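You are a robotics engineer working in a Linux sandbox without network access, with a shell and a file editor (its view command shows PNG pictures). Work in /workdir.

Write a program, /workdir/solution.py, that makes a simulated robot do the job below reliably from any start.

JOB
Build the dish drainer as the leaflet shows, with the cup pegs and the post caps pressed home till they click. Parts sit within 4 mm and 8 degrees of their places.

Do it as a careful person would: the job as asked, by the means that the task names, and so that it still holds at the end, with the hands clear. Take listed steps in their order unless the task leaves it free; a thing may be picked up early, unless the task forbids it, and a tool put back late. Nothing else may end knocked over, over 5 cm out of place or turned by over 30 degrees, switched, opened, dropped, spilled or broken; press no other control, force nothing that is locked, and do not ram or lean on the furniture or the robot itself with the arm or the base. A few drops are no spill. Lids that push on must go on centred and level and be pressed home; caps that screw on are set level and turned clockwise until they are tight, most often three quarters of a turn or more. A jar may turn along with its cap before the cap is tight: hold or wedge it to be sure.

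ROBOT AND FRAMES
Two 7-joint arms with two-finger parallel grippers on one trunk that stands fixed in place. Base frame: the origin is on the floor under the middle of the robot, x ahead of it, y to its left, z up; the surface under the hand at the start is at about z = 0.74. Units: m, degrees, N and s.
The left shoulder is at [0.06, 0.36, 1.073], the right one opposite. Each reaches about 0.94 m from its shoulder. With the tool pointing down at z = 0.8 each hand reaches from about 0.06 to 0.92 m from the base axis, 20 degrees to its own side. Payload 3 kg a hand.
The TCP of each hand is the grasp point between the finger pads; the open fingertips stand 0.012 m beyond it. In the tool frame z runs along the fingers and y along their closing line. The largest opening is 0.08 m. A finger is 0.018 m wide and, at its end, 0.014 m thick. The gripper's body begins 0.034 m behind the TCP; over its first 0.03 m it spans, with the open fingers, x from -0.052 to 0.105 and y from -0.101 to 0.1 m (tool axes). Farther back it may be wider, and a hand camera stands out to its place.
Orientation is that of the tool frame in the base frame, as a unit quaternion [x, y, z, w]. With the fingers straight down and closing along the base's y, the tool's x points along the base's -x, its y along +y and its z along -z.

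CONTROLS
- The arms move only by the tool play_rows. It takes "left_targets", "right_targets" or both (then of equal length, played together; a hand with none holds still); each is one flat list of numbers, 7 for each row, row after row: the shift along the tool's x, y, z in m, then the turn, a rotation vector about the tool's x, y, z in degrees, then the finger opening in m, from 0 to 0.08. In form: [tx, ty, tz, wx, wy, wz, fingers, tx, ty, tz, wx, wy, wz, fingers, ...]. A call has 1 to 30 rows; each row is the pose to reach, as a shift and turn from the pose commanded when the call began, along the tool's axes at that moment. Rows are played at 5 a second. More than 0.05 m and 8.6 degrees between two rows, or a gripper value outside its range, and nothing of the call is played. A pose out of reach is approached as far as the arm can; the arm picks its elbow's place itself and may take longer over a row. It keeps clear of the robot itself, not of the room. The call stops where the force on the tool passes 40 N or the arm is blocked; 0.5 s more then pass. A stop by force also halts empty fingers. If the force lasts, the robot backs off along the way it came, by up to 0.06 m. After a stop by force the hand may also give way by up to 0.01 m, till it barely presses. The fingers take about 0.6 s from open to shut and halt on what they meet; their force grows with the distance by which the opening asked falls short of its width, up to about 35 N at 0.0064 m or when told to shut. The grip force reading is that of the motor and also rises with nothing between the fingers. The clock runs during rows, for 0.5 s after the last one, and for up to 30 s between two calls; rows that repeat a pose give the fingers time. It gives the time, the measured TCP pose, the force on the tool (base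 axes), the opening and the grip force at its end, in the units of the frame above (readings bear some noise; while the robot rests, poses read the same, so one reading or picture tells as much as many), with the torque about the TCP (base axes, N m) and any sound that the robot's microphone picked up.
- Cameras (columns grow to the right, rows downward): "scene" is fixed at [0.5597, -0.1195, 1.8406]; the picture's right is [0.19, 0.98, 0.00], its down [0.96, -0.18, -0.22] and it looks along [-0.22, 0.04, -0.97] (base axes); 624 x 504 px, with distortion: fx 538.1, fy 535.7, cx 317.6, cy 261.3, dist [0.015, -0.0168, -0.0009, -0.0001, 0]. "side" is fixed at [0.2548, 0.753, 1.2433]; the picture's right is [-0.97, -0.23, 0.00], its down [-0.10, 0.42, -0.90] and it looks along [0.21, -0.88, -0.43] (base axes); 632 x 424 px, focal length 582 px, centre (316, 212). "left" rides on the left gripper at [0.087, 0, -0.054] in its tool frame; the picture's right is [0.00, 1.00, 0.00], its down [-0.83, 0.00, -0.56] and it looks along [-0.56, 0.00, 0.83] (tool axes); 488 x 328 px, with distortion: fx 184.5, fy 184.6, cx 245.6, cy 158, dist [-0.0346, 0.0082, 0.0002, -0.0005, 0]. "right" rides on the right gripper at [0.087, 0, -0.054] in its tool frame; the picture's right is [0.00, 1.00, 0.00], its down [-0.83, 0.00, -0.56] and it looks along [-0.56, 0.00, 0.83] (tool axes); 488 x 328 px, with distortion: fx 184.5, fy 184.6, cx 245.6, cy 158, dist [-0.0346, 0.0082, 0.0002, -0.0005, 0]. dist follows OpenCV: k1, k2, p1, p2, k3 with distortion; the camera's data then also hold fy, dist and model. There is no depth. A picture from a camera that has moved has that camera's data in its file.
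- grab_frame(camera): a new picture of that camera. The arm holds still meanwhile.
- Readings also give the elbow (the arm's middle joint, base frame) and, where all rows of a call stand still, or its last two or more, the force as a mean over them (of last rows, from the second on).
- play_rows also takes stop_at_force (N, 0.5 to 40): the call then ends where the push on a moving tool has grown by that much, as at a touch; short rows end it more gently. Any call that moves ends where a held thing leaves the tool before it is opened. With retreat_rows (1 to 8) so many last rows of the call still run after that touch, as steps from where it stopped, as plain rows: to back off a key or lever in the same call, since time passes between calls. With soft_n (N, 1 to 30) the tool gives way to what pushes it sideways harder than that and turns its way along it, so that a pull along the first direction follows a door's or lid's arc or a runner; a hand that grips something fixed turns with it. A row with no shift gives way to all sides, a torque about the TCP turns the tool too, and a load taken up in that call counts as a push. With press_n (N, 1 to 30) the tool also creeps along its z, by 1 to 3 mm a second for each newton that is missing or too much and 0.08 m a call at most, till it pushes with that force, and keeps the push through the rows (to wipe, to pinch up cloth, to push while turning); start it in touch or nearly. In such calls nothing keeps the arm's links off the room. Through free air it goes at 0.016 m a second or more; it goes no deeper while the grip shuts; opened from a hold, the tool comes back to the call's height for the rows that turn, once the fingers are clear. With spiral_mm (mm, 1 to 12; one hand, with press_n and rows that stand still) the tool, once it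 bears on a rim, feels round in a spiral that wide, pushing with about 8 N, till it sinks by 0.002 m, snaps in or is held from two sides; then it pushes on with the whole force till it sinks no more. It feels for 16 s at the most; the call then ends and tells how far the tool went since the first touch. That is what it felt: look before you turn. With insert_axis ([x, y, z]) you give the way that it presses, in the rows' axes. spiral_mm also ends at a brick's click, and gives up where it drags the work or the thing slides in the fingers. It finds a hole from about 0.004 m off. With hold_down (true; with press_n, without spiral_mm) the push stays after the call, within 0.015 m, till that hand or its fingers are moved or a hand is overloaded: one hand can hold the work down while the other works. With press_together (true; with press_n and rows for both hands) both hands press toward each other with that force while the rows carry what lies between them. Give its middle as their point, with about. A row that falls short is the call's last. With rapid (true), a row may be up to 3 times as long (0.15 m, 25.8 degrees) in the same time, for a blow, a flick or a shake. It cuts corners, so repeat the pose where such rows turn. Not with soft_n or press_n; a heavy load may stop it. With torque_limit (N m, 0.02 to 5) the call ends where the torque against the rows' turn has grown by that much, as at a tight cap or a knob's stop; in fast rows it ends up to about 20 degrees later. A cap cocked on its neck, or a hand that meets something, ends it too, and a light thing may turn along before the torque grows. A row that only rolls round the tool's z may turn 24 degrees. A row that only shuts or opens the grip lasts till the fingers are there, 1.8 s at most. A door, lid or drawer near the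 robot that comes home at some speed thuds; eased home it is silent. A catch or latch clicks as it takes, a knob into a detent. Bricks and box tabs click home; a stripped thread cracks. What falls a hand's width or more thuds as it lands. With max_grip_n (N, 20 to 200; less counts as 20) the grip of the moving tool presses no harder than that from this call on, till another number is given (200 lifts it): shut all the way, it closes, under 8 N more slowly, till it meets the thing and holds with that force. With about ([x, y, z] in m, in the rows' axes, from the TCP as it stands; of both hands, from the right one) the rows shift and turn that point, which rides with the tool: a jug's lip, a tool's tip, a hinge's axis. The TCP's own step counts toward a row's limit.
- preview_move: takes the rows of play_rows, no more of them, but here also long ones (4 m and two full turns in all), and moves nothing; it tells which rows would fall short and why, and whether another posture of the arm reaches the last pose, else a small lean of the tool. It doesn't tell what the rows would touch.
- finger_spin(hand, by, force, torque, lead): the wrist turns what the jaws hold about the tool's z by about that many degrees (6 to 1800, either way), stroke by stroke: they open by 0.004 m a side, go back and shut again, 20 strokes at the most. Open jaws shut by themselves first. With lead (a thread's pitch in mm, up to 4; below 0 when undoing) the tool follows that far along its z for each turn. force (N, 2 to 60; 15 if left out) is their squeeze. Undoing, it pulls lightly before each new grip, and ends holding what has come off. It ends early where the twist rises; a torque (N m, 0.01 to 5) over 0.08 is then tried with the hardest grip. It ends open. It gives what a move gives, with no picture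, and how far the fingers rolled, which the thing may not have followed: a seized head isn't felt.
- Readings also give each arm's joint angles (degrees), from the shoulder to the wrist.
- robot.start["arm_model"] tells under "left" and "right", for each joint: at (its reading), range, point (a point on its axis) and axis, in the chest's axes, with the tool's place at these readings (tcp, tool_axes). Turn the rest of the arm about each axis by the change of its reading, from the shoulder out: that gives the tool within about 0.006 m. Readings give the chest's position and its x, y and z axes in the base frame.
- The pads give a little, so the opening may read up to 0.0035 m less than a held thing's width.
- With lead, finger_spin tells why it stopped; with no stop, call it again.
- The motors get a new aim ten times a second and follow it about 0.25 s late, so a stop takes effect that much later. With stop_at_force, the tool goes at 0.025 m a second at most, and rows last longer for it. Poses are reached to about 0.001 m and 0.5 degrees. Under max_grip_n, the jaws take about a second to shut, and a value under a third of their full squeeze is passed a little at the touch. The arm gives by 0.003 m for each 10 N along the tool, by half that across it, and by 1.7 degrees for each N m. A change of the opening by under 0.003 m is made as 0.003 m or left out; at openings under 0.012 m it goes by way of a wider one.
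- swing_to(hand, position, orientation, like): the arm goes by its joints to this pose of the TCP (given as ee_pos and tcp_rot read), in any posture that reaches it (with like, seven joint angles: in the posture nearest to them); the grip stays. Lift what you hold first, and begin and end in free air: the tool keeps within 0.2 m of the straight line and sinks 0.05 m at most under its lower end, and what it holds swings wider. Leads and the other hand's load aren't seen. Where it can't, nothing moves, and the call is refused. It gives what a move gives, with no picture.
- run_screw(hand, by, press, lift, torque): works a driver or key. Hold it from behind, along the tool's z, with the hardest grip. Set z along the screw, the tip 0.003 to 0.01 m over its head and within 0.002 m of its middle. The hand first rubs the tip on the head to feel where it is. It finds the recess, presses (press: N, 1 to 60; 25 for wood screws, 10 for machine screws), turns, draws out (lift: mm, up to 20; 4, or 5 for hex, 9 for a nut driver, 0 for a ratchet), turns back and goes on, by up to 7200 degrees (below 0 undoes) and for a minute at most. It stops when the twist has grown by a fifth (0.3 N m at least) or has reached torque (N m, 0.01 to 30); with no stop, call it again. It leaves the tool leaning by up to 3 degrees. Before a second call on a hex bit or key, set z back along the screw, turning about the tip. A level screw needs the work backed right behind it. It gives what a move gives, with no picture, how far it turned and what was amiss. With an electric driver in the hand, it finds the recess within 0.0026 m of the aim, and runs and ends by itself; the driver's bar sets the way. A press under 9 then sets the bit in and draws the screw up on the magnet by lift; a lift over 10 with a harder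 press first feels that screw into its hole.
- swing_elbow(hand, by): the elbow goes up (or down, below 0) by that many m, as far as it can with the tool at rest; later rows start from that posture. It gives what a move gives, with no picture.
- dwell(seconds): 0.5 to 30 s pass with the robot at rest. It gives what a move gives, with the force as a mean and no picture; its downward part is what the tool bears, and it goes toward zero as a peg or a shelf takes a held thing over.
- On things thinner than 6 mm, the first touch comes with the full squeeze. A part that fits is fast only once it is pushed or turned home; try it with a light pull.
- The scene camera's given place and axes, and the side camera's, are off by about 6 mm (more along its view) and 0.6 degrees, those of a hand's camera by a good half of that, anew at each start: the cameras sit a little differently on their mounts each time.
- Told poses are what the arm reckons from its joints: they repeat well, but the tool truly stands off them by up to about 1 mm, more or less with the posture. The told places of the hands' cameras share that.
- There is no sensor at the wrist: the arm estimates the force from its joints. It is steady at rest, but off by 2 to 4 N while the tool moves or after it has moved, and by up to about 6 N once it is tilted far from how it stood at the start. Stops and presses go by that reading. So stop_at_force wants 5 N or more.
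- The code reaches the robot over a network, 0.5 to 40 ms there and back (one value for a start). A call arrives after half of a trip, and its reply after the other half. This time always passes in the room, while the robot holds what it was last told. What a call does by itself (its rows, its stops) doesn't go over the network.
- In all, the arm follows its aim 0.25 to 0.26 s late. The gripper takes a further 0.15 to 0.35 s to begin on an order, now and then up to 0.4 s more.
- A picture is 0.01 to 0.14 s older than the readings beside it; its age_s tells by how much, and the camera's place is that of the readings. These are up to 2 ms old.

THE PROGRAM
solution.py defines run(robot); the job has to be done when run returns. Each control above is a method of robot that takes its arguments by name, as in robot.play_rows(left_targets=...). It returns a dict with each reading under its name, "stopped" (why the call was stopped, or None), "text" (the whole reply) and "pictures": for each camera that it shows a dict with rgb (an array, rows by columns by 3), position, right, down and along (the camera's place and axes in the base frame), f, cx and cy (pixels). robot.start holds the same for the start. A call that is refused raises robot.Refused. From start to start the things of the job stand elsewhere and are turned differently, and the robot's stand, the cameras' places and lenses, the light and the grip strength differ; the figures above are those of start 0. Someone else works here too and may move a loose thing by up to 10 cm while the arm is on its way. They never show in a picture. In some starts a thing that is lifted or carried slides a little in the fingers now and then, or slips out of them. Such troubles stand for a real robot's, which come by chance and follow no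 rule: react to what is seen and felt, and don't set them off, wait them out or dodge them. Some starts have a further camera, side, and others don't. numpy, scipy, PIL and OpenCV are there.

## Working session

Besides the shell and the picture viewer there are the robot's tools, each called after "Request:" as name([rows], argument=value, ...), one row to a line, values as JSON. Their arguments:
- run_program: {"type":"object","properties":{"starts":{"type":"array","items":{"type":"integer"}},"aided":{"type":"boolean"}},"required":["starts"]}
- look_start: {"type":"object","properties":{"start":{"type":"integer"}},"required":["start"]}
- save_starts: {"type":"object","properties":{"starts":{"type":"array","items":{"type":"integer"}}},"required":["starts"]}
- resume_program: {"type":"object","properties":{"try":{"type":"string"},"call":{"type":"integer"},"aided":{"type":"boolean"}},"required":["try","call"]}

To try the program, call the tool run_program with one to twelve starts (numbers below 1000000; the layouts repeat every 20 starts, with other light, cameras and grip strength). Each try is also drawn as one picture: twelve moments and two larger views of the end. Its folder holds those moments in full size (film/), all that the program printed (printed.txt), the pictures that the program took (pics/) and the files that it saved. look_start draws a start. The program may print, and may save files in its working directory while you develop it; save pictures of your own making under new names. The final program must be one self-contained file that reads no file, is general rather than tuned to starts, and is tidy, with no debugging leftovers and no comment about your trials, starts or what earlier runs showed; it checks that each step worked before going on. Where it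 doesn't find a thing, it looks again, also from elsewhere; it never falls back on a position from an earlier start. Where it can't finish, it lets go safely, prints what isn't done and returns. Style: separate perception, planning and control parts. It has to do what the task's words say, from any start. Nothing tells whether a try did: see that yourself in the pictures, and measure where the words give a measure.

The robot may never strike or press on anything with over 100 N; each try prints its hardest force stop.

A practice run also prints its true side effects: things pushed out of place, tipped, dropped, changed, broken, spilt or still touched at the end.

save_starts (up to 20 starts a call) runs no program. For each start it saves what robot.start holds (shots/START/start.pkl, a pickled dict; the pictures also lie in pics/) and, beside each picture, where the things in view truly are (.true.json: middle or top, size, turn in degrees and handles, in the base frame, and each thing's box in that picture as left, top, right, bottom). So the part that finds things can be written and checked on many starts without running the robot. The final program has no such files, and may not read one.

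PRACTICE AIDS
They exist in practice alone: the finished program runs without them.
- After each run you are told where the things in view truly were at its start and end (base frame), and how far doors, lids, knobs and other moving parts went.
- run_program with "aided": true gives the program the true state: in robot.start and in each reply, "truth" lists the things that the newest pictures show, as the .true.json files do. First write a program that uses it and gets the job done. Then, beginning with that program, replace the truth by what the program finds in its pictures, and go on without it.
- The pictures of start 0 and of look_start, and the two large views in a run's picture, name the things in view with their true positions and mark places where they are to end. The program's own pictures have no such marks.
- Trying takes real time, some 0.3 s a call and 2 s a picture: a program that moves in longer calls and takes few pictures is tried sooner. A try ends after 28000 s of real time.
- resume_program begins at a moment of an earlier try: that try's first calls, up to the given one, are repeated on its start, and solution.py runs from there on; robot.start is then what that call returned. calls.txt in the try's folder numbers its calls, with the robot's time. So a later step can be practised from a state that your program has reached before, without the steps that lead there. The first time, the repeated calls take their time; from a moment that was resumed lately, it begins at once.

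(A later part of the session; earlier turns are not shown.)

```bash
cd /workdir; ls; ls dev; wc -l dev/p*.py; ls runs | tail -15
```

```text
dev
pics
runs
shots
solution.py
start0
truth.py
ba0.py
brief.py
build.py
cal.pkl
e.sh
e1.py
e2.py
e3.py
e4.py
ev.py
exp.py
explib.py
f0.pkl
f1.pkl
f10.pkl
f11.pkl
f14.pkl
f15.pkl
f16.pkl
f17.pkl
f18.pkl
f19.pkl
f4.pkl
f5.pkl
f6.pkl
f7.pkl
f8.pkl
f9.pkl
lib.py
log.txt
mont.py
o1.txt
o2.txt
old
old2
old3
old4
old5
old6
old7
old8
old9
ov0.py
p0_head.py
p1_models.py
p2_perception.py
p3_world.py
p4_plan.py
p5_control.py
p6_job.py
p7_debug.py
s0.pkl
s1.pkl
s10.pkl
s11.pkl
s12.pkl
s13.pkl
s14.pkl
s15.pkl
s16.pkl
s17.pkl
s18.pkl
s19.pkl
s2.pkl
s20.pkl
s21.pkl
s22.pkl
s23.pkl
s24.pkl
s25.pkl
s26.pkl
s27.pkl
s28.pkl
s29.pkl
s3.pkl
s30.pkl
s4.pkl
s5.pkl
s6.pkl
s7.pkl
s8.pkl
s9.pkl
sub.py
sv.py
t1.py
t10.py
t11.py
t12.py
t13.py
t14.py
t15.py
t16.py
t16b.py
t17.py
t18.py
t19.py
t2.py
t20.py
t21.py
t22.py
t23.py
t24.py
t25.py
t26.py
t27.py
t28.py
t29.py
t3.py
t30.py
t31.py
t32.py
t33.py
t34.py
t35.py
t36.py
t37.py
t38.py
t39.py
t4.py
t40.py
t5.py
t6.py
t7.py
t8.py
t9.py
vis0.py
w0.pkl
w1.pkl
w2.pkl
w3.pkl
w4.pkl
w5.pkl
w6.pkl
w7.pkl
w8.pkl
w9.pkl
x0.npy
x1.py
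xp.py
    96 dev/p0_head.py
   349 dev/p1_models.py
   404 dev/p2_perception.py
   295 dev/p3_world.py
   598 dev/p4_plan.py
   162 dev/p5_control.py
   603 dev/p6_job.py
    47 dev/p7_debug.py
  2554 total
032_start117
032_start118
032_start119
033_start32
033_start33
033_start34
033_start35
033_start36
033_start37
033_start38
033_start39
033_start40
033_start41
033_start42
033_start43
```

```bash
cd /workdir/dev; cat p0_head.py p1_*.py
```

```text
"""Build the dish drainer: hoops, pegs, pots, posts, rails and caps, in the leaflet's order.

Perception fits models of the parts to the edges in the hand cameras' pictures.
Planning chooses the arm and a grasp that clears everything around it.
Control moves the arms, with guarded contacts. The job ties the three together.
Units are metres and degrees; a pose is a 4 x 4 matrix.
"""
import copy
import itertools
from collections import namedtuple

import cv2
import numpy as np
from scipy.spatial import cKDTree
from scipy.spatial.transform import Rotation

# ---------------------------------------------------------------------------
# Geometry
# ---------------------------------------------------------------------------

MM = 0.001


def pose(x=0.0, y=0.0, z=0.0, yaw=0.0, pitch=0.0, roll=0.0):
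    result = np.eye(4)
    result[:3, :3] = Rotation.from_euler("ZYX", [yaw, pitch, roll], degrees=True).as_matrix()
    result[:3, 3] = x, y, z
    return result


def twist(vector):
    """The pose given by a shift and a rotation vector."""
    result = np.eye(4)
    result[:3, :3] = Rotation.from_rotvec(vector[3:], degrees=True).as_matrix()
    result[:3, 3] = vector[:3]
    return result


def difference(start, end):
    """The shift and rotation vector from start to end, in the axes of start."""
    step = inverse(start) @ end
    return np.r_[step[:3, 3], Rotation.from_matrix(step[:3, :3]).as_rotvec(degrees=True)]


def inverse(frame):
    return np.linalg.inv(frame)


def carry(frame, points):
    return np.asarray(points) @ frame[:3, :3].T + frame[:3, 3]


def shifted(frame, x=0.0, y=0.0, z=0.0):
    return pose(x, y, z) @ frame


def at_height(frame, z):
    return shifted(frame, z=z - frame[2, 3])


def heading(frame):
    return np.degrees(np.arctan2(frame[1, 0], frame[0, 0]))


def tilt(frame):
    return np.degrees(np.arccos(np.clip(frame[2, 2], -1, 1)))


def upright(frame):
    return pose(*frame[:3, 3], heading(frame))


def about(height, change):
    return pose(z=height) @ change @ pose(z=-height)


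def wrap(angle, period=360.0):
    return (angle + period / 2) % period - period / 2


def apart(one, other):
    """The level distance between two poses."""
    return np.linalg.norm(one[:2, 3] - other[:2, 3])


def unit(vectors):
    return vectors / np.maximum(np.linalg.norm(vectors, axis=-1, keepdims=True), 1e-12)


def spaced(low, high, step):
    return np.linspace(low, high, max(2, int(np.ceil((high - low) / step)) + 1))


def lattice(*lines):
    return np.array(list(itertools.product(*lines)))


# ---------------------------------------------------------------------------
# Models of the things, in mm, each with its origin under its middle
# ---------------------------------------------------------------------------

# What tells an edge's inner side from its outer one: weights on red, green and blue.
LIGHT, DARK, BLUE, GREY, BLACK, WHITE, ANY = range(7)
CUES = np.array([[1, 1, 1], [-1, -1, -1], [-2, 0, 2], [-3, 0, 4.5], [-3, 0, 1.2], [0, 0, 3], [0, 0, 0]]) / 3

Edges = namedtuple("Edges", "points along inward cue")
Contour = namedtuple("Contour", "solid cue lowest highest step", defaults=(-1, 1000, 2))
Wire = namedtuple("Wire", "line radius glossy")


def joined(groups):
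    return Edges(*(np.concatenate(column) for column in zip(*groups)))


def chosen(edges, mask):
    return Edges(*(column[mask] for column in edges))


def circle(radius, z, x=0.0, y=0.0, count=None):
    angles = np.linspace(0, 2 * np.pi, count or max(32, int(radius * 2)), endpoint=False)
    return np.c_[x + radius * np.cos(angles), y + radius * np.sin(angles), 0 * angles + z] * MM


def round_edge(radius, z, cue, x=0.0, y=0.0):
    points = circle(radius, z, x, y)
    inward = unit(points.mean(0) - points)
    return Edges(points, np.cross(inward, [0, 0, 1]), inward, np.full(len(points), cue))


def polygon_edge(corners, cue, step):
    """Evenly spaced edge points round a closed convex polygon."""
    sides = np.roll(corners, -1, 0) - corners
    lengths = np.linalg.norm(sides, axis=1)
    ends = np.cumsum(lengths)
    places = np.arange(step / 2, ends[-1], step)
    side = np.searchsorted(ends, places)
    along = unit(sides[side])
    points = corners[side] + along * (places - ends[side] + lengths[side])[:, None]
    inward = corners.mean(0) - points
    inward -= along * (inward * along).sum(1, keepdims=True)
    return Edges(points, along, unit(inward), np.full(len(points), cue))


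def square_edge(length_x, length_y, z, cue):
    corners = np.array([[i * length_x / 2, j * length_y / 2, z]
                        for i, j in ((1, 1), (-1, 1), (-1, -1), (1, -1))])
    return polygon_edge(corners * MM, cue, 5 * MM)


def turned(*profile, x=0.0, y=0.0):
    """Surface points of a convex body of revolution, from (radius, height) pairs."""
    rings = []
    for (r0, z0), (r1, z1) in zip(profile, profile[1:]):
        for z in spaced(z0, z1, 6):
            rings.append(circle(np.interp(z, [z0, z1], [r0, r1]), z, x, y, 32))
    return np.concatenate(rings)


def block(length_x, length_y, height):
    """Points on the top of a box and round its foot."""
    top = [[x, y, height] for x in spaced(-length_x / 2, length_x / 2, 6)
           for y in spaced(-length_y / 2, length_y / 2, 6)]
    return np.r_[np.array(top) * MM, square_edge(length_x, length_y, 0, ANY).points]


def highest(points):
    """The highest of these points over each small patch of ground."""
    points = points[np.argsort(-points[:, 2])]
    return points[np.unique(np.round(points[:, :2] / (2 * MM)), axis=0, return_index=True)[1]]


def silhouette(solid, eye):
    """The points of a convex solid that make its outline as seen from the eye, in order."""
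    rays = solid - eye
    ahead = unit(rays.mean(0))
    across = np.linalg.svd(ahead[None])[2][1:]
    flat = rays @ across.T / np.maximum(rays @ ahead, MM)[:, None]
    return solid[cv2.convexHull(flat.astype(np.float32), returnPoints=False).ravel()]


def wire_edges(wire, eye):
    """The two flanks of a bent wire; of a glossy one, only the middle shows where it lies across the view."""
    along = unit(np.gradient(wire.line, axis=0))
    across = np.cross(along, unit(wire.line - eye))
    shines = (np.linalg.norm(across, axis=1) > 0.8) & wire.glossy
    radius = wire.radius * np.where(shines, 0.75, 1)[:, None]
    return joined([Edges(wire.line + side * radius, along, -side, np.where(shines, WHITE, ANY))
                   for side in (unit(across), -unit(across))])


def within(outline, eye, points):
    sides = (points - eye) @ np.cross(outline - eye, np.roll(outline, -1, 0) - eye).T
    return (sides > 0).all(1) | (sides < 0).all(1)


class Shape:
    """Convex solids, for clearance and occlusion, and the edges that a camera sees of them.

    Layers run from the top down, and a contour hides what lies behind it in later layers.
    A flat layer shows from above, or from below if it lies on the underside.
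    The mark is a flat outline, as seen from above, by which the thing is searched for.
    """

    def __init__(self, name, solids, layers, mark=None, symmetry=0):
        self.name, self.solids, self.layers, self.mark, self.symmetry = name, solids, layers, mark, symmetry
        self.points = np.concatenate(solids)
        self.tops = highest(self.points)
        self.box = np.array([[self.points.min(0), self.points.max(0)]])
        self.height, self.floor = self.tops[:, 2].max(), -1.0

    def sunk(self, depth):
        """The same shape, with its feet hidden in their holes."""
        shape = copy.copy(self)
        shape.floor = depth
        return shape

    def edges(self, eye):
        groups, screens = [], []
        for layer in self.layers:
            edges, own = layer, []
            if isinstance(layer, Contour):
                own = [silhouette(layer.solid, eye)]
                edges = polygon_edge(own[0], layer.cue, layer.step * MM)
                heights = edges.points[:, 2] / MM
                edges = chosen(edges, (heights >= layer.lowest) & (heights <= layer.highest))
            elif isinstance(layer, Wire):
                edges = wire_edges(layer, eye)
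            elif not np.ptp(layer.points[:, 2]) and (eye[2] - layer.points[0, 2]) * (layer.points[0, 2] - MM) < 0:
                continue
            for screen in screens:
                edges = chosen(edges, ~within(screen, eye, edges.points))
            groups.append(chosen(edges, edges.points[:, 2] > self.floor))
            screens += own
        return joined(groups)


def places(xs, ys, z):
    return [pose(x * MM, y * MM, z * MM) for x in xs for y in ys]


def base_shape():
    sockets = ([(x, y, 28.2, 7.3, 5.2) for x in (-42, 42) for y in (38, 72, 106, 140)]
               + [(x, y, 25.4, 9.7, 7.1) for x in (-38, 38) for y in (-62, -4)]
               + [(x, y, 30.0, 9.9, 7.0) for x in (-82, 82) for y in (-165, 165)]
               + [(x, -126, 20.5, 32.2, 27.6) for x in (-34, 34)])
    lines = [square_edge(200, 364, 16, GREY), square_edge(196, 360, 16, DARK)]
    for x, y, z, outer, inner in sockets:
        lines += [round_edge(outer, z, LIGHT, x, y), round_edge(inner, z, DARK, x, y)]
    solids = [np.r_[block(196, 360, 10), lines[0].points, lines[1].points]]
    solids += [turned((outer, 10), (outer, z), x=x, y=y) for x, y, z, outer, _ in sockets]
    return Shape("base", solids, lines, mark=lines[0], symmetry=360)


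def hoop_wires(heights, angles, glossy):
    """A hoop's two legs, with points at these heights and at these angles along their bends."""
    line = [(42, 0, z) for z in heights] + [(24 + 18 * np.cos(a), 0, 69.5 + 18 * np.sin(a)) for a in np.radians(angles)]
    return [Wire(np.array(line) * (side, MM, MM), 3 * MM, glossy) for side in (-MM, MM)]


def hoop_shape():
    sleeve = carry(pose(z=87.5 * MM, pitch=90), turned((4.9, -25.3), (6.5, -23.7), (6.5, 23.7), (4.9, 25.3)))
    legs = [turned((2.2, 0), (3, 1), (3, 70), x=x) for x in (-42, 42)]
    bends = [np.r_[circle(3, 70, 42 * side), circle(3, 84, 36 * side), circle(3, 90, 27 * side)]
             for side in (-1, 1)]
    layers = [Contour(sleeve, LIGHT, step=1.5)] + hoop_wires(spaced(2, 66, 4), spaced(0, 75, 15), True)
    return Shape("plate hoop", [sleeve] + legs + bends, layers, symmetry=180)


def peg_shape():
    stem, collar = turned((6.5, 18), (6.5, 92.4), (3.6, 96)), turned((8.7, 16.5), (8.7, 17.6))
    foot = turned((3, 0), (4, 1.5), (4, 16))
    return Shape("cup peg", [stem, collar, foot],
                 [Contour(stem, BLUE, 26), Contour(collar, BLUE), Contour(foot, BLUE, -1, 14)])


def post_shape():
    shaft, pin = turned((7.9, 19), (7.9, 104)), turned((3.6, 104), (3.6, 128), (2.2, 130))
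    foot = turned((3, 0), (4, 1.5), (4, 19))
    layers = [Contour(pin, ANY, 112, step=1), round_edge(7.9, 104, LIGHT), Contour(shaft, ANY, 0, 98, 3),
              Contour(foot, ANY, -1, 14)]
    return Shape("corner post", [shaft, pin, foot], layers)


def pot_shape():
    wall = turned((27, 0), (27, 100))
    rim = [round_edge(26.9, 100, LIGHT), round_edge(24, 100, DARK)]
    return Shape("cutlery pot", [wall], rim + [Contour(wall, ANY, -1, 90, 4)], mark=joined(rim))


def rail_shape():
    bar = block(19, 354, 14)
    holes = [round_edge(4.8, z, DARK, y=y) for y in (-165, 165) for z in (0, 14)]
    return Shape("side rail", [bar], holes + [Contour(bar, LIGHT, step=5)],
                 mark=square_edge(19, 354, 14, LIGHT), symmetry=180)


def cap_shape():
    body = turned((11.5, 0), (11.5, 15.5), (8.7, 18))
    layers = [round_edge(5.3, 0, DARK), Contour(body, BLACK, step=1.5)]
    return Shape("post cap", [body], layers, mark=round_edge(12.5, 10, BLACK))


def rack_shape():
    plate = block(110, 176, 18)
    return Shape("rack", [plate], [Contour(plate, GREY, step=2)], square_edge(110, 176, 18, GREY), 180)


def leaflet_shape():
    """The card that is propped up behind the base, with its origin in the middle of its lower edge."""
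    lean = pose(pitch=-62)
    face = carry(lean, lattice(spaced(0, 0.307, 0.008), spaced(-0.212, 0.212, 0.008), [0]))
    outline = polygon_edge(carry(lean, lattice((0, 0.307), (-0.212, 0.212), [0])[[0, 1, 3, 2]]), WHITE, 0.006)
    foot = chosen(outline, outline.points[:, 2] < MM)
    return Shape("leaflet", [face], [outline], foot._replace(inward=0 * foot.inward + (1, 0, 0)), 360)


def stocked_rack(*kinds):
    """A rack with its parts in it, to be recognised as a whole."""
    layers = []
    for kind in kinds:
        for place, layer in itertools.product(IN_RACK[kind], kind.layers):
            if isinstance(layer, Wire):
                layers.append(layer._replace(line=carry(place, layer.line[4::2])))
            elif isinstance(layer, Contour) and layer.highest > 18:
                layers.append(layer._replace(solid=carry(place, layer.solid), lowest=max(layer.lowest, 18), step=4))
    return Shape("stocked rack", RACK.solids, layers + RACK.layers, RACK.mark, 360)


BASE, RACK, LEAFLET = base_shape(), rack_shape(), leaflet_shape()
HOOP, PEG, POT, POST, RAIL, CAP = (hoop_shape(), peg_shape(), pot_shape(), post_shape(),
                                   rail_shape(), cap_shape())

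# Where the parts stand in their racks, and where the leaflet wants them on the base.
RACK_ROW = (-69, -23, 23, 69)
IN_RACK = {HOOP: places([0], RACK_ROW, 4), PEG: places([-35], RACK_ROW, 4),
           POST: places([35], RACK_ROW, 4)}
ON_BASE = {HOOP: places([0], (140, 106, 72, 38), 10), PEG: places((38, -38), (-62, -4), 10.7),
           POT: places((34, -34), [-126], 10), POST: places((82, -82), (-165, 165), 11),
           RAIL: places((82, -82), [0], 115), CAP: places((82, -82), (-165, 165), 129)}

# How a part is held and fitted.
#   height, width, yaw: the TCP's height over its foot, its width there, and the tool's yaw on it
#   swing, slide: how far the hand's camera can follow it, should it swing or slide down between the pads
#   entry: how deep it goes into or over its seat
#   margin: how high the hand may end with the part yet seated; None where only a click tells
Handling = namedtuple("Handling", "height width yaw swing slide entry margin")
HANDLING = {HOOP: Handling(0.084, 0.013, 0, 15, 0, 0.018, 0.013),
            PEG: Handling(0.079, 0.013, 0, 0, 0, 0.015, None),
            POT: Handling(0.083, 0.054, 0, 0, 0.024, 0.011, 0.005),
            POST: Handling(0.101, 0.016, 0, 0, 0, 0.019, 0.014),
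            RAIL: Handling(0.0145, 0.019, 90, 6, 0.01, 0.026, 0.005),
            CAP: Handling(0.0145, 0.023, 0, 0, 0, 0.012, None)}


def restyled(shape, *layers):
    """The same part with other edges."""
    return Shape(shape.name, shape.solids, layers, symmetry=shape.symmetry)


def pot_ends():
    arcs = []
    for z, way in ((0, 1), (100, -1)):
        ring = round_edge(27, z, WHITE)
        arcs.append(chosen(ring._replace(inward=0 * ring.inward + (0, 0, way)), ring.points[:, 0] < -0.012))
    return joined(arcs)


# A hoop from close by, and metal parts as they mirror the light when they lie with their -x side up.
HELD_HOOP = restyled(HOOP, Contour(HOOP.solids[0], LIGHT, step=30),
                     *hoop_wires((2, 14, 26, 36, 45, 53, 60, 65), spaced(0, 60, 4), False))
SLEEVE = restyled(HOOP, Contour(HOOP.solids[0], WHITE, step=1.5))
LYING_POST = restyled(POST, Contour(turned((7.1, 19), (7.1, 104)), WHITE, step=3),
                      Contour(turned((3.3, 104), (3.3, 128), (2.2, 130)), WHITE, 106, step=1),
                      Contour(turned((3, 0), (3.7, 1.5), (3.7, 19)), WHITE, -1, 17, 1))
LYING_POT = restyled(POT, pot_ends(), Contour(turned((25.5, 0), (25.5, 100)), WHITE, 4, 96, 5))

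# A cap on something as dark as itself.
DIM_CAP = restyled(CAP, round_edge(5.3, 0, DARK), round_edge(8.7, 18, ANY), Contour(CAP.solids[0], ANY, step=1.5))

# How a fallen part is sought: by a level outline (the mark) of a stretch of its body (the core).
#   spine: that stretch's middle on the part, with x along it
#   turns, tilts, slide, spins, rise: how the spine may differ from the mark that was found
Sign = namedtuple("Sign", "model mark core spine turns tilts slide spins rise",
                  defaults=([0], [0], 0.002, [0], 0.0025))
EITHER_WAY, SLANTS = (-4, 0, 4, 176, 180, 184), spaced(-56, 56, 7)
SIGNS = {
    HOOP: [Sign(HOOP, square_edge(48, 13, 0, WHITE), SLEEVE, pose(z=0.0875), (-5, 0, 5), SLANTS, 0.012,
                range(0, 360, 4))],
    PEG: [Sign(PEG, square_edge(70, 13, 0, BLUE), PEG, pose(z=0.056, pitch=-90), EITHER_WAY, SLANTS, 0.02)],
    POST: [Sign(LYING_POST, square_edge(84, 15, 0, WHITE), LYING_POST, pose(z=0.062, pitch=-90), EITHER_WAY,
                SLANTS, 0.03)],
    POT: [Sign(LYING_POT, square_edge(100, 46, 0, WHITE), LYING_POT, pose(-0.015, 0, 0.05, pitch=-90),
               (-8, -4, 0, 4, 8), SLANTS, 0.006, [0], 0.015),
          Sign(POT, round_edge(27, 0, WHITE), POT, pose(z=0.1)),
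          Sign(POT, round_edge(27, 0, WHITE), POT, pose(roll=180))],
    RAIL: [Sign(RAIL, square_edge(354, 17, 0, WHITE), RAIL, pose(z=0.007, yaw=90), (-1.5, 0, 1.5), SLANTS / 3, 0.03,
                range(-75, 91, 15))],
    CAP: [Sign(model, round_edge(12, 0, BLACK), model, pose(z=0.009, pitch=-90), range(0, 360, 20),
               (-90, -20, 0, 20, 90), 0.007, [0], 0.005) for model in (CAP, DIM_CAP)]}

# Where a fallen part can be gripped: a frame with x along the handle. A flat handle is gripped along
# its y only. A grip on a spare handle leaves room for the other hand to take the part over.
Handle = namedtuple("Handle", "frame width spare flat", defaults=(False, False))


def rod(heights, width, x=0):
    return [Handle(pose(x * MM, 0, z * MM, pitch=-90), width * MM, 12 < z <= 42) for z in heights]


HANDLES = {HOOP: rod((14, 28, 42, 56), 6, -42) + rod((14, 28, 42, 56), 6, 42) + [Handle(pose(z=0.0875), 0.013)],
           PEG: rod([3], 8) + rod((30, 38, 55, 72, 91), 13),
           POST: rod([5], 8) + rod((29, 42, 60, 78, 95), 16) + rod([120], 7.2),
           POT: rod((14, 28, 40, 55, 70, 85), 54),
           RAIL: [Handle(pose(0, y * MM, 7 * MM, 90, 0, roll), width * MM, abs(y) > 120, True)
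                  for y in (-125, -60, 0, 60, 125) for roll, width in ((0, 19), (90, 14))],
           CAP: rod([9], 23)}
ORDER = (HOOP, PEG, POT, POST, RAIL, CAP)
TABLE = 0.74

# The tool pointing down, and its camera's nominal place on it.
DOWN = pose(pitch=180)
CAMERA = pose(0.0866, 0, -0.0538, pitch=-34.23) @ pose(yaw=90)


# The hand as boxes (lowest and highest corner) in the tool frame: body, bracket, camera and wrist.
HAND = np.array([[(-34, -103, -130), (34, 103, -34)], [(-52, -40, -130), (0, 40, -34)],
                 [(0, -26, -110), (106, 26, -34)], [(-60, -60, -300), (60, 60, -110)]]) * MM


def finger_boxes(opening):
    half = opening / 2 / MM
    boxes = []
    for width, inner, outer, low, high in ((9, 0, 14.5, -7, 12), (9, 1, 17, -11, -7), (9, 2, 20, -16, -11),
                                           (11, 7, 23, -21, -16), (11, 7, 26, -34, -21)):
        boxes += [[(-width, half + inner, low), (width, half + outer, high)],
                  [(-width, -half - outer, low), (width, -half - inner, high)]]
    return np.array(boxes) * MM


def hand_shape(opening, step):
    boxes = np.r_[HAND, finger_boxes(opening)]
    return Shape("hand", [lattice(*(spaced(*ends, step) for ends in box.T)) for box in boxes], [])


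HAND_POINTS, SHUT = hand_shape(0.04, 0.025).points, finger_boxes(0)
```

```bash
cd /workdir/dev; cat p2_perception.py
```

```text
# ---------------------------------------------------------------------------
# Perception
# ---------------------------------------------------------------------------

Fit = namedtuple("Fit", "pose support count")

# How far a thing may be off a guess: its shift in m and its turn in degrees.
FLAT = np.array([0.02, 0.02, 1e-5, 1e-3, 1e-3, 10.0])
ROUND = np.array([0.02, 0.02, 1e-5, 1e-3, 1e-3, 1e-3])
LOOSE = np.array([0.02, 0.02, 0.006, 0.7, 0.7, 5.0])
SEATED = np.array([0.001, 0.001, 0.0005, 2.0, 2.0, 1.0])
GAMMA = 2.2
TABLE_AREA = (0.14, 0.96, -0.82, 0.58)
CELL = 0.01
LYING_HEIGHTS, PERCHED_HEIGHTS = spaced(0.005, 0.04, 0.004), spaced(0.047, 0.14, 0.008)


class View:
    """A picture with its camera. Its own fingers, at this opening, and the links of the arms hide some of it."""

    def __init__(self, picture, mount=np.eye(4), opening=None, links=()):
        axes = np.column_stack([picture["right"], picture["down"], picture["along"]])
        self.told = np.eye(4)
        self.told[:3, :3] = Rotation.from_matrix(axes).as_matrix()
        self.told[:3, 3] = picture["position"]
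        self.rgb = picture["rgb"].astype(np.float32)
        self.light = (self.rgb / 255) ** GAMMA
        self.size = np.array(self.rgb.shape[1::-1])
        self.focal = np.array([picture["f"], picture.get("fy", picture["f"])])
        self.centre = np.array([picture["cx"], picture["cy"]])
        self.distortion = picture.get("dist", np.zeros(5))
        self.opening, self.links = opening, links
        self.remount(mount)

    def remount(self, mount):
        self.frame = self.told @ mount
        self.eye = self.frame[:3, 3]
        self.free = np.zeros(self.rgb.shape[:2], np.uint8)
        self.free[4:-4, 4:-4] = 1
        for link in self.links:
            self.paint(self.free, link, 0)
        if self.opening is not None:
            palm = np.array([[-0.02, -0.1, -0.04], [0.019, 0.1, -0.034]])
            for box in [*finger_boxes(self.opening), palm]:
                self.paint(self.free, carry(self.tool, list(itertools.product(*box.T))), 0)

    def align(self, seen, place):
        """Move the camera so that a thing, which it saw at one pose, shows at the other."""
        self.remount(inverse(self.told) @ place @ inverse(seen) @ self.frame)

    @property
    def tool(self):
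        return self.told @ inverse(CAMERA)

    def project(self, points, frame=None):
        frame = self.frame if frame is None else frame
        local = (points - frame[:3, 3]) @ frame[:3, :3]
        flat = np.clip(local[..., :2] / np.maximum(local[..., 2:], 1e-4), -3, 3)
        x, y = flat[..., 0], flat[..., 1]
        k1, k2, p1, p2, k3 = self.distortion
        r2 = np.minimum(x * x + y * y, 4)
        gain = 1 + r2 * (k1 + r2 * (k2 + r2 * k3))
        bent = np.stack([x * gain + 2 * p1 * x * y + p2 * (r2 + 2 * x * x),
                         y * gain + p1 * (r2 + 2 * y * y) + 2 * p2 * x * y], -1)
        return bent * self.focal + self.centre

    def depth(self, points):
        return (points - self.eye) @ self.frame[:3, 2]

    def merit(self, points):
        """How well it shows the ground at these points: pixels to a mm, less for a slanting look."""
        rays = self.eye - points
        distance = np.linalg.norm(rays, axis=-1)
        return self.focal[0] * MM / distance * (rays[..., 2] / distance) ** 3

    def paint(self, image, solid, value):
        """Fill the outline of a convex solid, with a small margin."""
        solid = solid[self.depth(solid) > 0.005]
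        if len(solid):
            hull = cv2.convexHull(np.round(self.project(solid)).astype(np.int32))
            cv2.fillConvexPoly(image, hull, value)
            cv2.polylines(image, [hull], True, value, 3)

    def cover(self, solids):
        """For each pixel, the depth of the nearest of these solids."""
        nearest = np.where(self.free, np.inf, -np.inf).astype(np.float32)
        for solid in solids:
            layer = np.full(nearest.shape, np.inf, np.float32)
            self.paint(layer, solid, float(self.depth(solid).min()))
            np.minimum(nearest, layer, out=nearest)
        return nearest

    def sees(self, points, cover):
        pixels = np.clip(np.round(self.project(points)), 0, self.size - 1).astype(int)
        depth = self.depth(points)
        return (depth > 0.02) & (cover[pixels[:, 1], pixels[:, 0]] > depth - 0.01)

    def sample(self, pixels, image=None):
        image = self.rgb if image is None else image
        return cv2.remap(image, pixels.astype(np.float32), None, cv2.INTER_CUBIC)

    def visible_edges(self, shape, place, cover):
        """The model's edge points in view, with their pixels and inward normals in the picture."""
        edges = shape.edges(carry(inverse(place), self.eye))
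        edges = chosen(edges, self.sees(carry(place, edges.points), cover))
        pixels = self.project(carry(place, edges.points))
        along = self.project(carry(place, edges.points + edges.along * 1e-4)) - pixels
        inward = self.project(carry(place, edges.points + edges.inward * 1e-4)) - pixels
        normals = unit(along[:, ::-1] * [1, -1])
        return edges, pixels, normals * np.where((normals * inward).sum(1, keepdims=True) < 0, -1, 1)


def contrast(inner, outer, cue):
    """How strongly the colours on the two sides speak for an edge of this kind."""
    step = inner - outer
    signed = np.einsum("n...c,nc->n...", step, CUES[cue])
    unsigned = np.sqrt((step ** 2).mean(-1))
    is_any = (cue == ANY).reshape(-1, *[1] * (signed.ndim - 1))
    return np.where(is_any, unsigned, signed)


def trace(view, pixels, normals, cue, reach):
    """Along each normal: the offset of the best edge in pixels, and whether it is a clear one."""
    steps = np.arange(-reach - 1, reach + 1.01, 0.25)
    light = view.sample(pixels[:, None] + steps[:, None] * normals[:, None], view.light)
    level = np.maximum(light.mean((1, 2)), 1e-4)
    response = contrast(light[:, 6:], light[:, :-6], cue) / (GAMMA * level[:, None])
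    steps = steps[3:-3]
    peaks = np.zeros(response.shape, bool)
    peaks[:, 1:-1] = (response[:, 1:-1] >= response[:, :-2]) & (response[:, 1:-1] > response[:, 2:])
    ranked = np.where(peaks, response * np.exp(-0.5 * (steps / reach) ** 2), -np.inf)
    best, rows = np.clip(ranked.argmax(1), 1, len(steps) - 2), np.arange(len(pixels))
    before, peak, after = (response[rows, best + k] for k in (-1, 0, 1))
    offsets = steps[best] + 0.125 * (before - after) / np.minimum(before - 2 * peak + after, -1e-9)
    clear = peaks[rows, best] & (peak > 0.03 + 0.01 / level ** (1 / GAMMA))
    return np.where(clear, offsets, 0.0), clear


def adjust(residuals, values, spread):
    """One robust Gauss-Newton step on pixel residuals, with a prior that draws the values to zero."""
    now = residuals(values)
    slopes = np.stack([residuals(values + step) - now for step in np.diag(spread) * 1e-3], 1) * 1e3
    change = np.zeros(len(values))
    for scale in (2.0, 1.0, 0.5, 0.4, 0.4):
        weights = 4 / (1 + ((now + slopes @ change) / scale) ** 2)
        normal = slopes.T @ (slopes * weights[:, None]) + np.eye(len(values))
        change = -np.linalg.solve(normal, slopes.T @ (weights * now) + values / spread)
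    return values + change * spread


def match(view, shape, place, cover, reach):
    """Model points, their normals, the edge pixels found for them, and the count of points tried."""
    edges, pixels, normals = view.visible_edges(shape, place, cover)
    if not len(pixels):
        return edges.points, normals, pixels, 0
    offsets, clear = trace(view, pixels, normals, edges.cue, reach)
    found = pixels + offsets[:, None] * normals
    return edges.points[clear], normals[clear], found[clear], len(pixels)


def freed(shape):
    """The spread for a standing thing whose height is measured too."""
    return (FLAT if shape.symmetry else ROUND) + (0, 0, 0.001, 0, 0, 0)


def nudges(turns=(0,), heights=(0,)):
    return [pose(z=height, yaw=turn) for turn in turns for height in heights]


def leanings(shape):
    """The ways in which a part may lean in its holes."""
    return [pose(roll=lean) for lean in ((0, -2.5, 2.5, -5, 5) if shape is HOOP else (0,))]


def scan(views, covers, shape, guesses, shifts=np.zeros((1, 3))):
    """The guess, and its shift along its own axes, that puts the most contrast on the model's edges."""
    best_score, best = -np.inf, guesses[0]
    for place in guesses:
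        total, count = np.zeros(len(shifts)), 10
        for view, cover in zip(views, covers):
            edges, _, normals = view.visible_edges(shape, place, cover)
            if len(normals):
                keep = slice(None, None, 1 + len(normals) * len(views) // 200)
                edges, normals = chosen(edges, keep), normals[keep, None]
                pixels = view.project(carry(place, edges.points[:, None] + shifts))
                inner, outer = view.sample(pixels + 0.8 * normals), view.sample(pixels - 0.8 * normals)
                strength = contrast(inner, outer, edges.cue) / (20 + (inner + outer).mean(-1) / 2)
                total, count = total + np.tanh(3 * strength).sum(0), count + len(normals)
        if total.max() / count > best_score:
            best_score, best = total.max() / count, place @ pose(*shifts[total.argmax()])
    return best


def fit(views, shape, guess, spread=None, solids=(), radius=0.0, variants=None, pivot=0.0):
    """Refine a pose on the pictures' edges. Support is the share of visible edge that agrees.

    The search takes in level shifts up to the radius and the given variants of the guess.
    The thing turns about the point that lies at the pivot's height.
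    """
    if not views:
        return Fit(guess, 0.0, 0)
    if spread is None:
        spread = FLAT if shape.symmetry else ROUND
    solids = [solid for solid in solids if solid[:, 2].max() > guess[2, 3] + 0.02]
    covers = [view.cover(solids) for view in views]
    if radius or variants:
        pixel = np.linalg.norm(guess[:3, 3] - views[0].eye) / views[0].focal[0]
        line = np.unique(spaced(-radius, radius, np.clip(0.7 * pixel, 0.0006, 0.002)))
        shifts = lattice(line, line, [0])
        shifts = shifts[np.linalg.norm(shifts, axis=1) <= radius]
        guess = scan(views[:1], covers, shape, [guess @ variant for variant in variants or nudges()], shifts)

    def place(trial):
        return guess @ about(pivot, twist(trial))

    def residuals(trial):
        return np.concatenate([((view.project(carry(place(trial), points)) - found) * normals).sum(1)
                               for view, (points, normals, found, _) in zip(views, matches)])

    values = np.zeros(6)
    for reach in (2.5, 1.5, 1.25, 1.25):
        matches = [match(view, shape, place(values), cover, reach) for view, cover in zip(views, covers)]
        values = adjust(residuals, values, spread)
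    tried = sum(entry[3] for entry in matches)
    return Fit(place(values), (np.abs(residuals(values)) < 0.8).sum() / max(tried, 1), tried)


def fit_held(view, shape, held, least=-0.003, most=0.0):
    """A held part's pose in the tool frame, if it has swung between the pads or slid down this far."""
    handling = HANDLING[shape]
    swings = sorted(np.unique(spaced(-handling.swing, handling.swing, 1.2)), key=abs)
    slides = spaced(least, most, 0.0015) if most else [0]
    variants = [about(handling.height, pose(z=-slide, roll=swing)) for slide in slides for swing in swings]
    spread = np.array([1e-4, 3e-4, 0.002 if most else 1e-4, 1.2 if handling.swing else 0.01, 0.01, 0.01])
    # A hoop's leg is faint beside what lies behind it, so each of its swings is fitted by itself.
    model, groups = (HELD_HOOP, [[variant] for variant in variants]) if shape is HOOP else (shape, [variants])
    found = max((fit([view], model, view.tool @ held, spread, variants=group, pivot=handling.height)
                 for group in groups), key=lambda each: each.support)
    return found._replace(pose=inverse(view.tool) @ found.pose)


def table_grid(step, z, area=TABLE_AREA):
    x0, x1, y0, y1 = area
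    return np.stack(np.broadcast_arrays(np.arange(x0, x1, step)[:, None], np.arange(y0, y1, step), z), -1)


def cells(points, step=CELL):
    """The indices of these points in the table's grid."""
    first, last = np.array(TABLE_AREA[::2]), np.array(TABLE_AREA[1::2]) - step
    return tuple(np.round((np.clip(points[:, :2], first, last) - first) / step).astype(int).T)


def slope_map(views, masks, grid, cue):
    """Which way, and how clearly, the cue rises at the points of a level grid."""
    slopes, weights = 0, 1e-5
    for view, mask in zip(views, masks):
        pixels = view.project(grid)
        valid = cv2.erode(view.sample(pixels, mask), np.ones((3, 3))) * (view.depth(grid) > 0.02)
        weight = valid * view.merit(grid) ** 2
        colours = cv2.GaussianBlur(view.sample(pixels), (0, 0), 0.6)
        slope = np.stack(np.gradient(colours @ CUES[cue]))
        slopes = slopes + slope * weight / (np.linalg.norm(slope, axis=0) + 2 + 0.04 * colours.mean(-1))
        weights = weights + weight
    return (slopes / weights).astype(np.float32)


def spot(views, mark, heights, most, area=TABLE_AREA, solids=()):
    """Level poses at which a mark shows, the clearest first; what the solids hide is left out."""
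    radii = np.linalg.norm(mark.points[:, :2], axis=1)
    step = 0.004 if radii.max() > 0.1 else 0.002
    half, signs = int(radii.max() / step) + 2, np.where(mark.cue == mark.cue[0], 1, -1)[:, None]
    kernels = {}
    for turn in np.arange(-90, 90, max(2, 0.15 / radii.max())) if np.ptp(radii) > 0.005 else [0]:
        taps = np.round(carry(pose(yaw=turn), mark.points)[:, :2] / step).astype(int) + half
        kernels[turn] = np.zeros((2 * half + 1, 2 * half + 1, 2), np.float32)
        np.add.at(kernels[turn], tuple(taps.T), (carry(pose(yaw=turn), mark.inward) * signs)[:, :2] / len(taps))
    masks = [(view.cover(solids) == np.inf).astype(np.uint8) for view in views]
    ground = table_grid(step, TABLE, area)
    best, levels_and_turns = np.full(ground.shape[:2], -np.inf), np.zeros((*ground.shape[:2], 2))
    for height in heights:
        slopes = slope_map(views, masks, ground + (0, 0, height), mark.cue[0])
        for turn, kernel in kernels.items():
            score = sum(cv2.filter2D(slopes[k], -1, kernel[..., k], borderType=cv2.BORDER_CONSTANT) for k in (0, 1))
            levels_and_turns[score > best] = TABLE + height, turn
            np.maximum(best, score, out=best)
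    rows, columns = np.nonzero((best > 0.15) & (best >= cv2.dilate(best, np.ones((9, 9)))))
    order = np.argsort(-best[rows, columns])[:most]
    if _LAST.get('v'): print(np.round(best[rows, columns][order], 2))  # DEBUG
    return [pose(*ground[i, j, :2], *levels_and_turns[i, j]) for i, j in zip(rows[order], columns[order])]


def spot_standing(views, shape, most):
    """Rough poses of a thing that stands on the table."""
    return [at_height(place, TABLE) for place in spot(views, shape.mark, [shape.mark.points[0, 2]], most)]


def fit_fallen(views, model, guess, solids):
    """Refine the pose of a part that may lie in any way."""
    spread = np.array([0.003, 0.003, 0.003, 4, 4, 4 if model.symmetry else 1e-3])
    return fit(views, model, guess, spread, solids, pivot=model.height / 2)


def holes_near_foot(views, covers, place):
    """Whether a lying pot has been taken the wrong way round: its band of holes is nearer to the rim."""
    lead = 0
    for view, cover in zip(views, covers):
        for x, y, _ in circle(27, 0, count=72)[26:47]:
            lines = carry(place, [[(x, y, z) for z in spaced(low, low + 0.016, MM)] for low in (0.008, 0.076)])
            if view.sees(lines.reshape(-1, 3), cover).all():
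                foot, rim = np.log(view.sample(view.project(lines)).mean(-1) + 10).std(1)
                lead += np.tanh(20 * (foot - rim))
    return lead > 0


def follow_sign(views, sign, mark, solids):
    """Fit a fallen part, starting from the pose at which its mark showed."""
    solids = [solid for solid in solids if solid[:, 2].max() > mark[2, 3] + 0.005]
    covers, spine = [view.cover(solids) for view in views], mark
    fine = np.array([-2.5, 0, 2.5]) * np.ptp(sign.tilts) / 112
    for model, angles, slide, rise in ((sign.core, (sign.turns, sign.tilts, [0]), sign.slide, sign.rise),
                                       (sign.core, (fine / 2, fine, [0]), 0.003, 0.0025),
                                       (sign.model, ([0], [0], sign.spins), 0.001, 0.0025)):
        guesses = [spine @ pose(0, 0, 0, *turn) @ inverse(sign.spine) for turn in lattice(*angles)]
        shifts = lattice(spaced(-slide, slide, 0.002), (-0.5, 0, 0.5), spaced(-rise, rise, 0.0025)) * (1, rise, 1)
        spine = scan(views, covers, model, guesses, shifts @ sign.spine[:3, :3].T) @ sign.spine
    found = fit_fallen(views, sign.model, spine @ inverse(sign.spine), solids)
    if sign.model is LYING_POT and holes_near_foot(views, covers, found.pose):
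        return found._replace(pose=found.pose @ about(POT.height / 2, pose(roll=180)))
    return found


def find_base(view, support=0.55):
    guesses = [guess @ pose(yaw=turn) for guess in spot_standing([view], BASE, 2) for turn in (0, 180)]
    variants = nudges((-1.5, 0, 1.5), (-0.008, 0, 0.008))
    fits = [fit([view], BASE, guess, LOOSE, (), 0.012, variants) for guess in guesses]
    best = max(fits, key=lambda found: found.support * found.count, default=None)
    return best.pose if best and best.support > support else None


def calibrate(views, base):
    """The camera's true seat on its hand and the base's pose, from several views; None if they disagree."""
    spread = np.r_[[0.004] * 3, [0.5] * 3, 0.02, 0.02, 0.003, 1e-3, 1e-3, 10, [0.0003] * 3 * len(views)]
    values = np.zeros(len(spread))
    for radius, variants in ((0.014, nudges((-1, 0, 1), spaced(-0.012, 0.012, 0.006))), (0.004, nudges())):
        place = base @ twist(values[6:12])
        singles = [fit([view], BASE, place, LOOSE, (), radius, variants) for view in views]
        bar = max(0.4, 0.75 * max(single.support for single in singles))
        matches = [(view, *match(view, BASE, single.pose, view.cover(()), 1.25)[:3])
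                   for view, single in zip(views, singles) if single.support > bar]
        if len(matches) < 3:
            return None

        def residuals(trial):
            mount, place = twist(trial[:6]), base @ twist(trial[6:12])
            return np.concatenate([
                ((view.project(carry(place, points) + slack, view.told @ mount) - found) * normals).sum(1)
                for (view, points, normals, found), slack in zip(matches, trial[12:].reshape(-1, 3))])

        for _ in range(4):
            values = adjust(residuals, values, spread)
        for view in views:
            view.remount(twist(values[:6]))
    if np.abs(values[12:]).max() > 0.0015:
        return None
    return twist(values[:6]), base @ twist(values[6:12])


def wood_mask(view, base):
    """Which pixels show the table's wood: its hue is learnt round the base, and grey on the base."""
    logs = np.log(cv2.GaussianBlur(view.rgb, (0, 0), 1.0) + 6)
    hue = logs[..., 0] - logs[..., 2]
    cover, learnt = view.cover(()), []
    for ring in (square_edge(270, 420, 0, ANY), square_edge(140, 300, 8, ANY)):
        points = carry(base, ring.points)
        points = points[view.sees(points, cover)]
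        if len(points) < 20:
            return None
        learnt.append(view.sample(view.project(points)[None], hue))
    wood, grey = np.percentile(learnt[0], 70), np.median(learnt[1])
    return cv2.medianBlur((hue > grey + 0.6 * (wood - grey)).astype(np.uint8), 3) * view.free


def map_table(views, base):
    """The table's outline, and how high something may stand on each cell of its grid.

    Space is empty wherever some camera sees wood through it.
    """
    masks = [(view, mask) for view in views if (mask := wood_mask(view, base)) is not None]
    heights = np.zeros(table_grid(CELL, 0).shape[:2])
    standing = np.ones(heights.shape, bool)
    for height in np.arange(0, 0.3, CELL):
        grid = table_grid(CELL, TABLE + height)
        empty = np.any([(view.sample(view.project(grid), mask) > 0) & (view.depth(grid) > 0.02)
                        for view, mask in masks], 0)
        if height == 0:
            _, labels, sizes, _ = cv2.connectedComponentsWithStats(empty.astype(np.uint8), connectivity=4)
            top = labels == 1 + sizes[1:, cv2.CC_STAT_AREA].argmax()
            hull = cv2.convexHull(np.argwhere(top)[:, ::-1].astype(np.int32))
            inside = cv2.fillConvexPoly(np.zeros(heights.shape, np.uint8), hull, 1)
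            standing &= cv2.erode(inside, np.ones((5, 5))) > 0
        standing &= ~empty
        heights[standing] = height + CELL
    return inside > 0, heights
```

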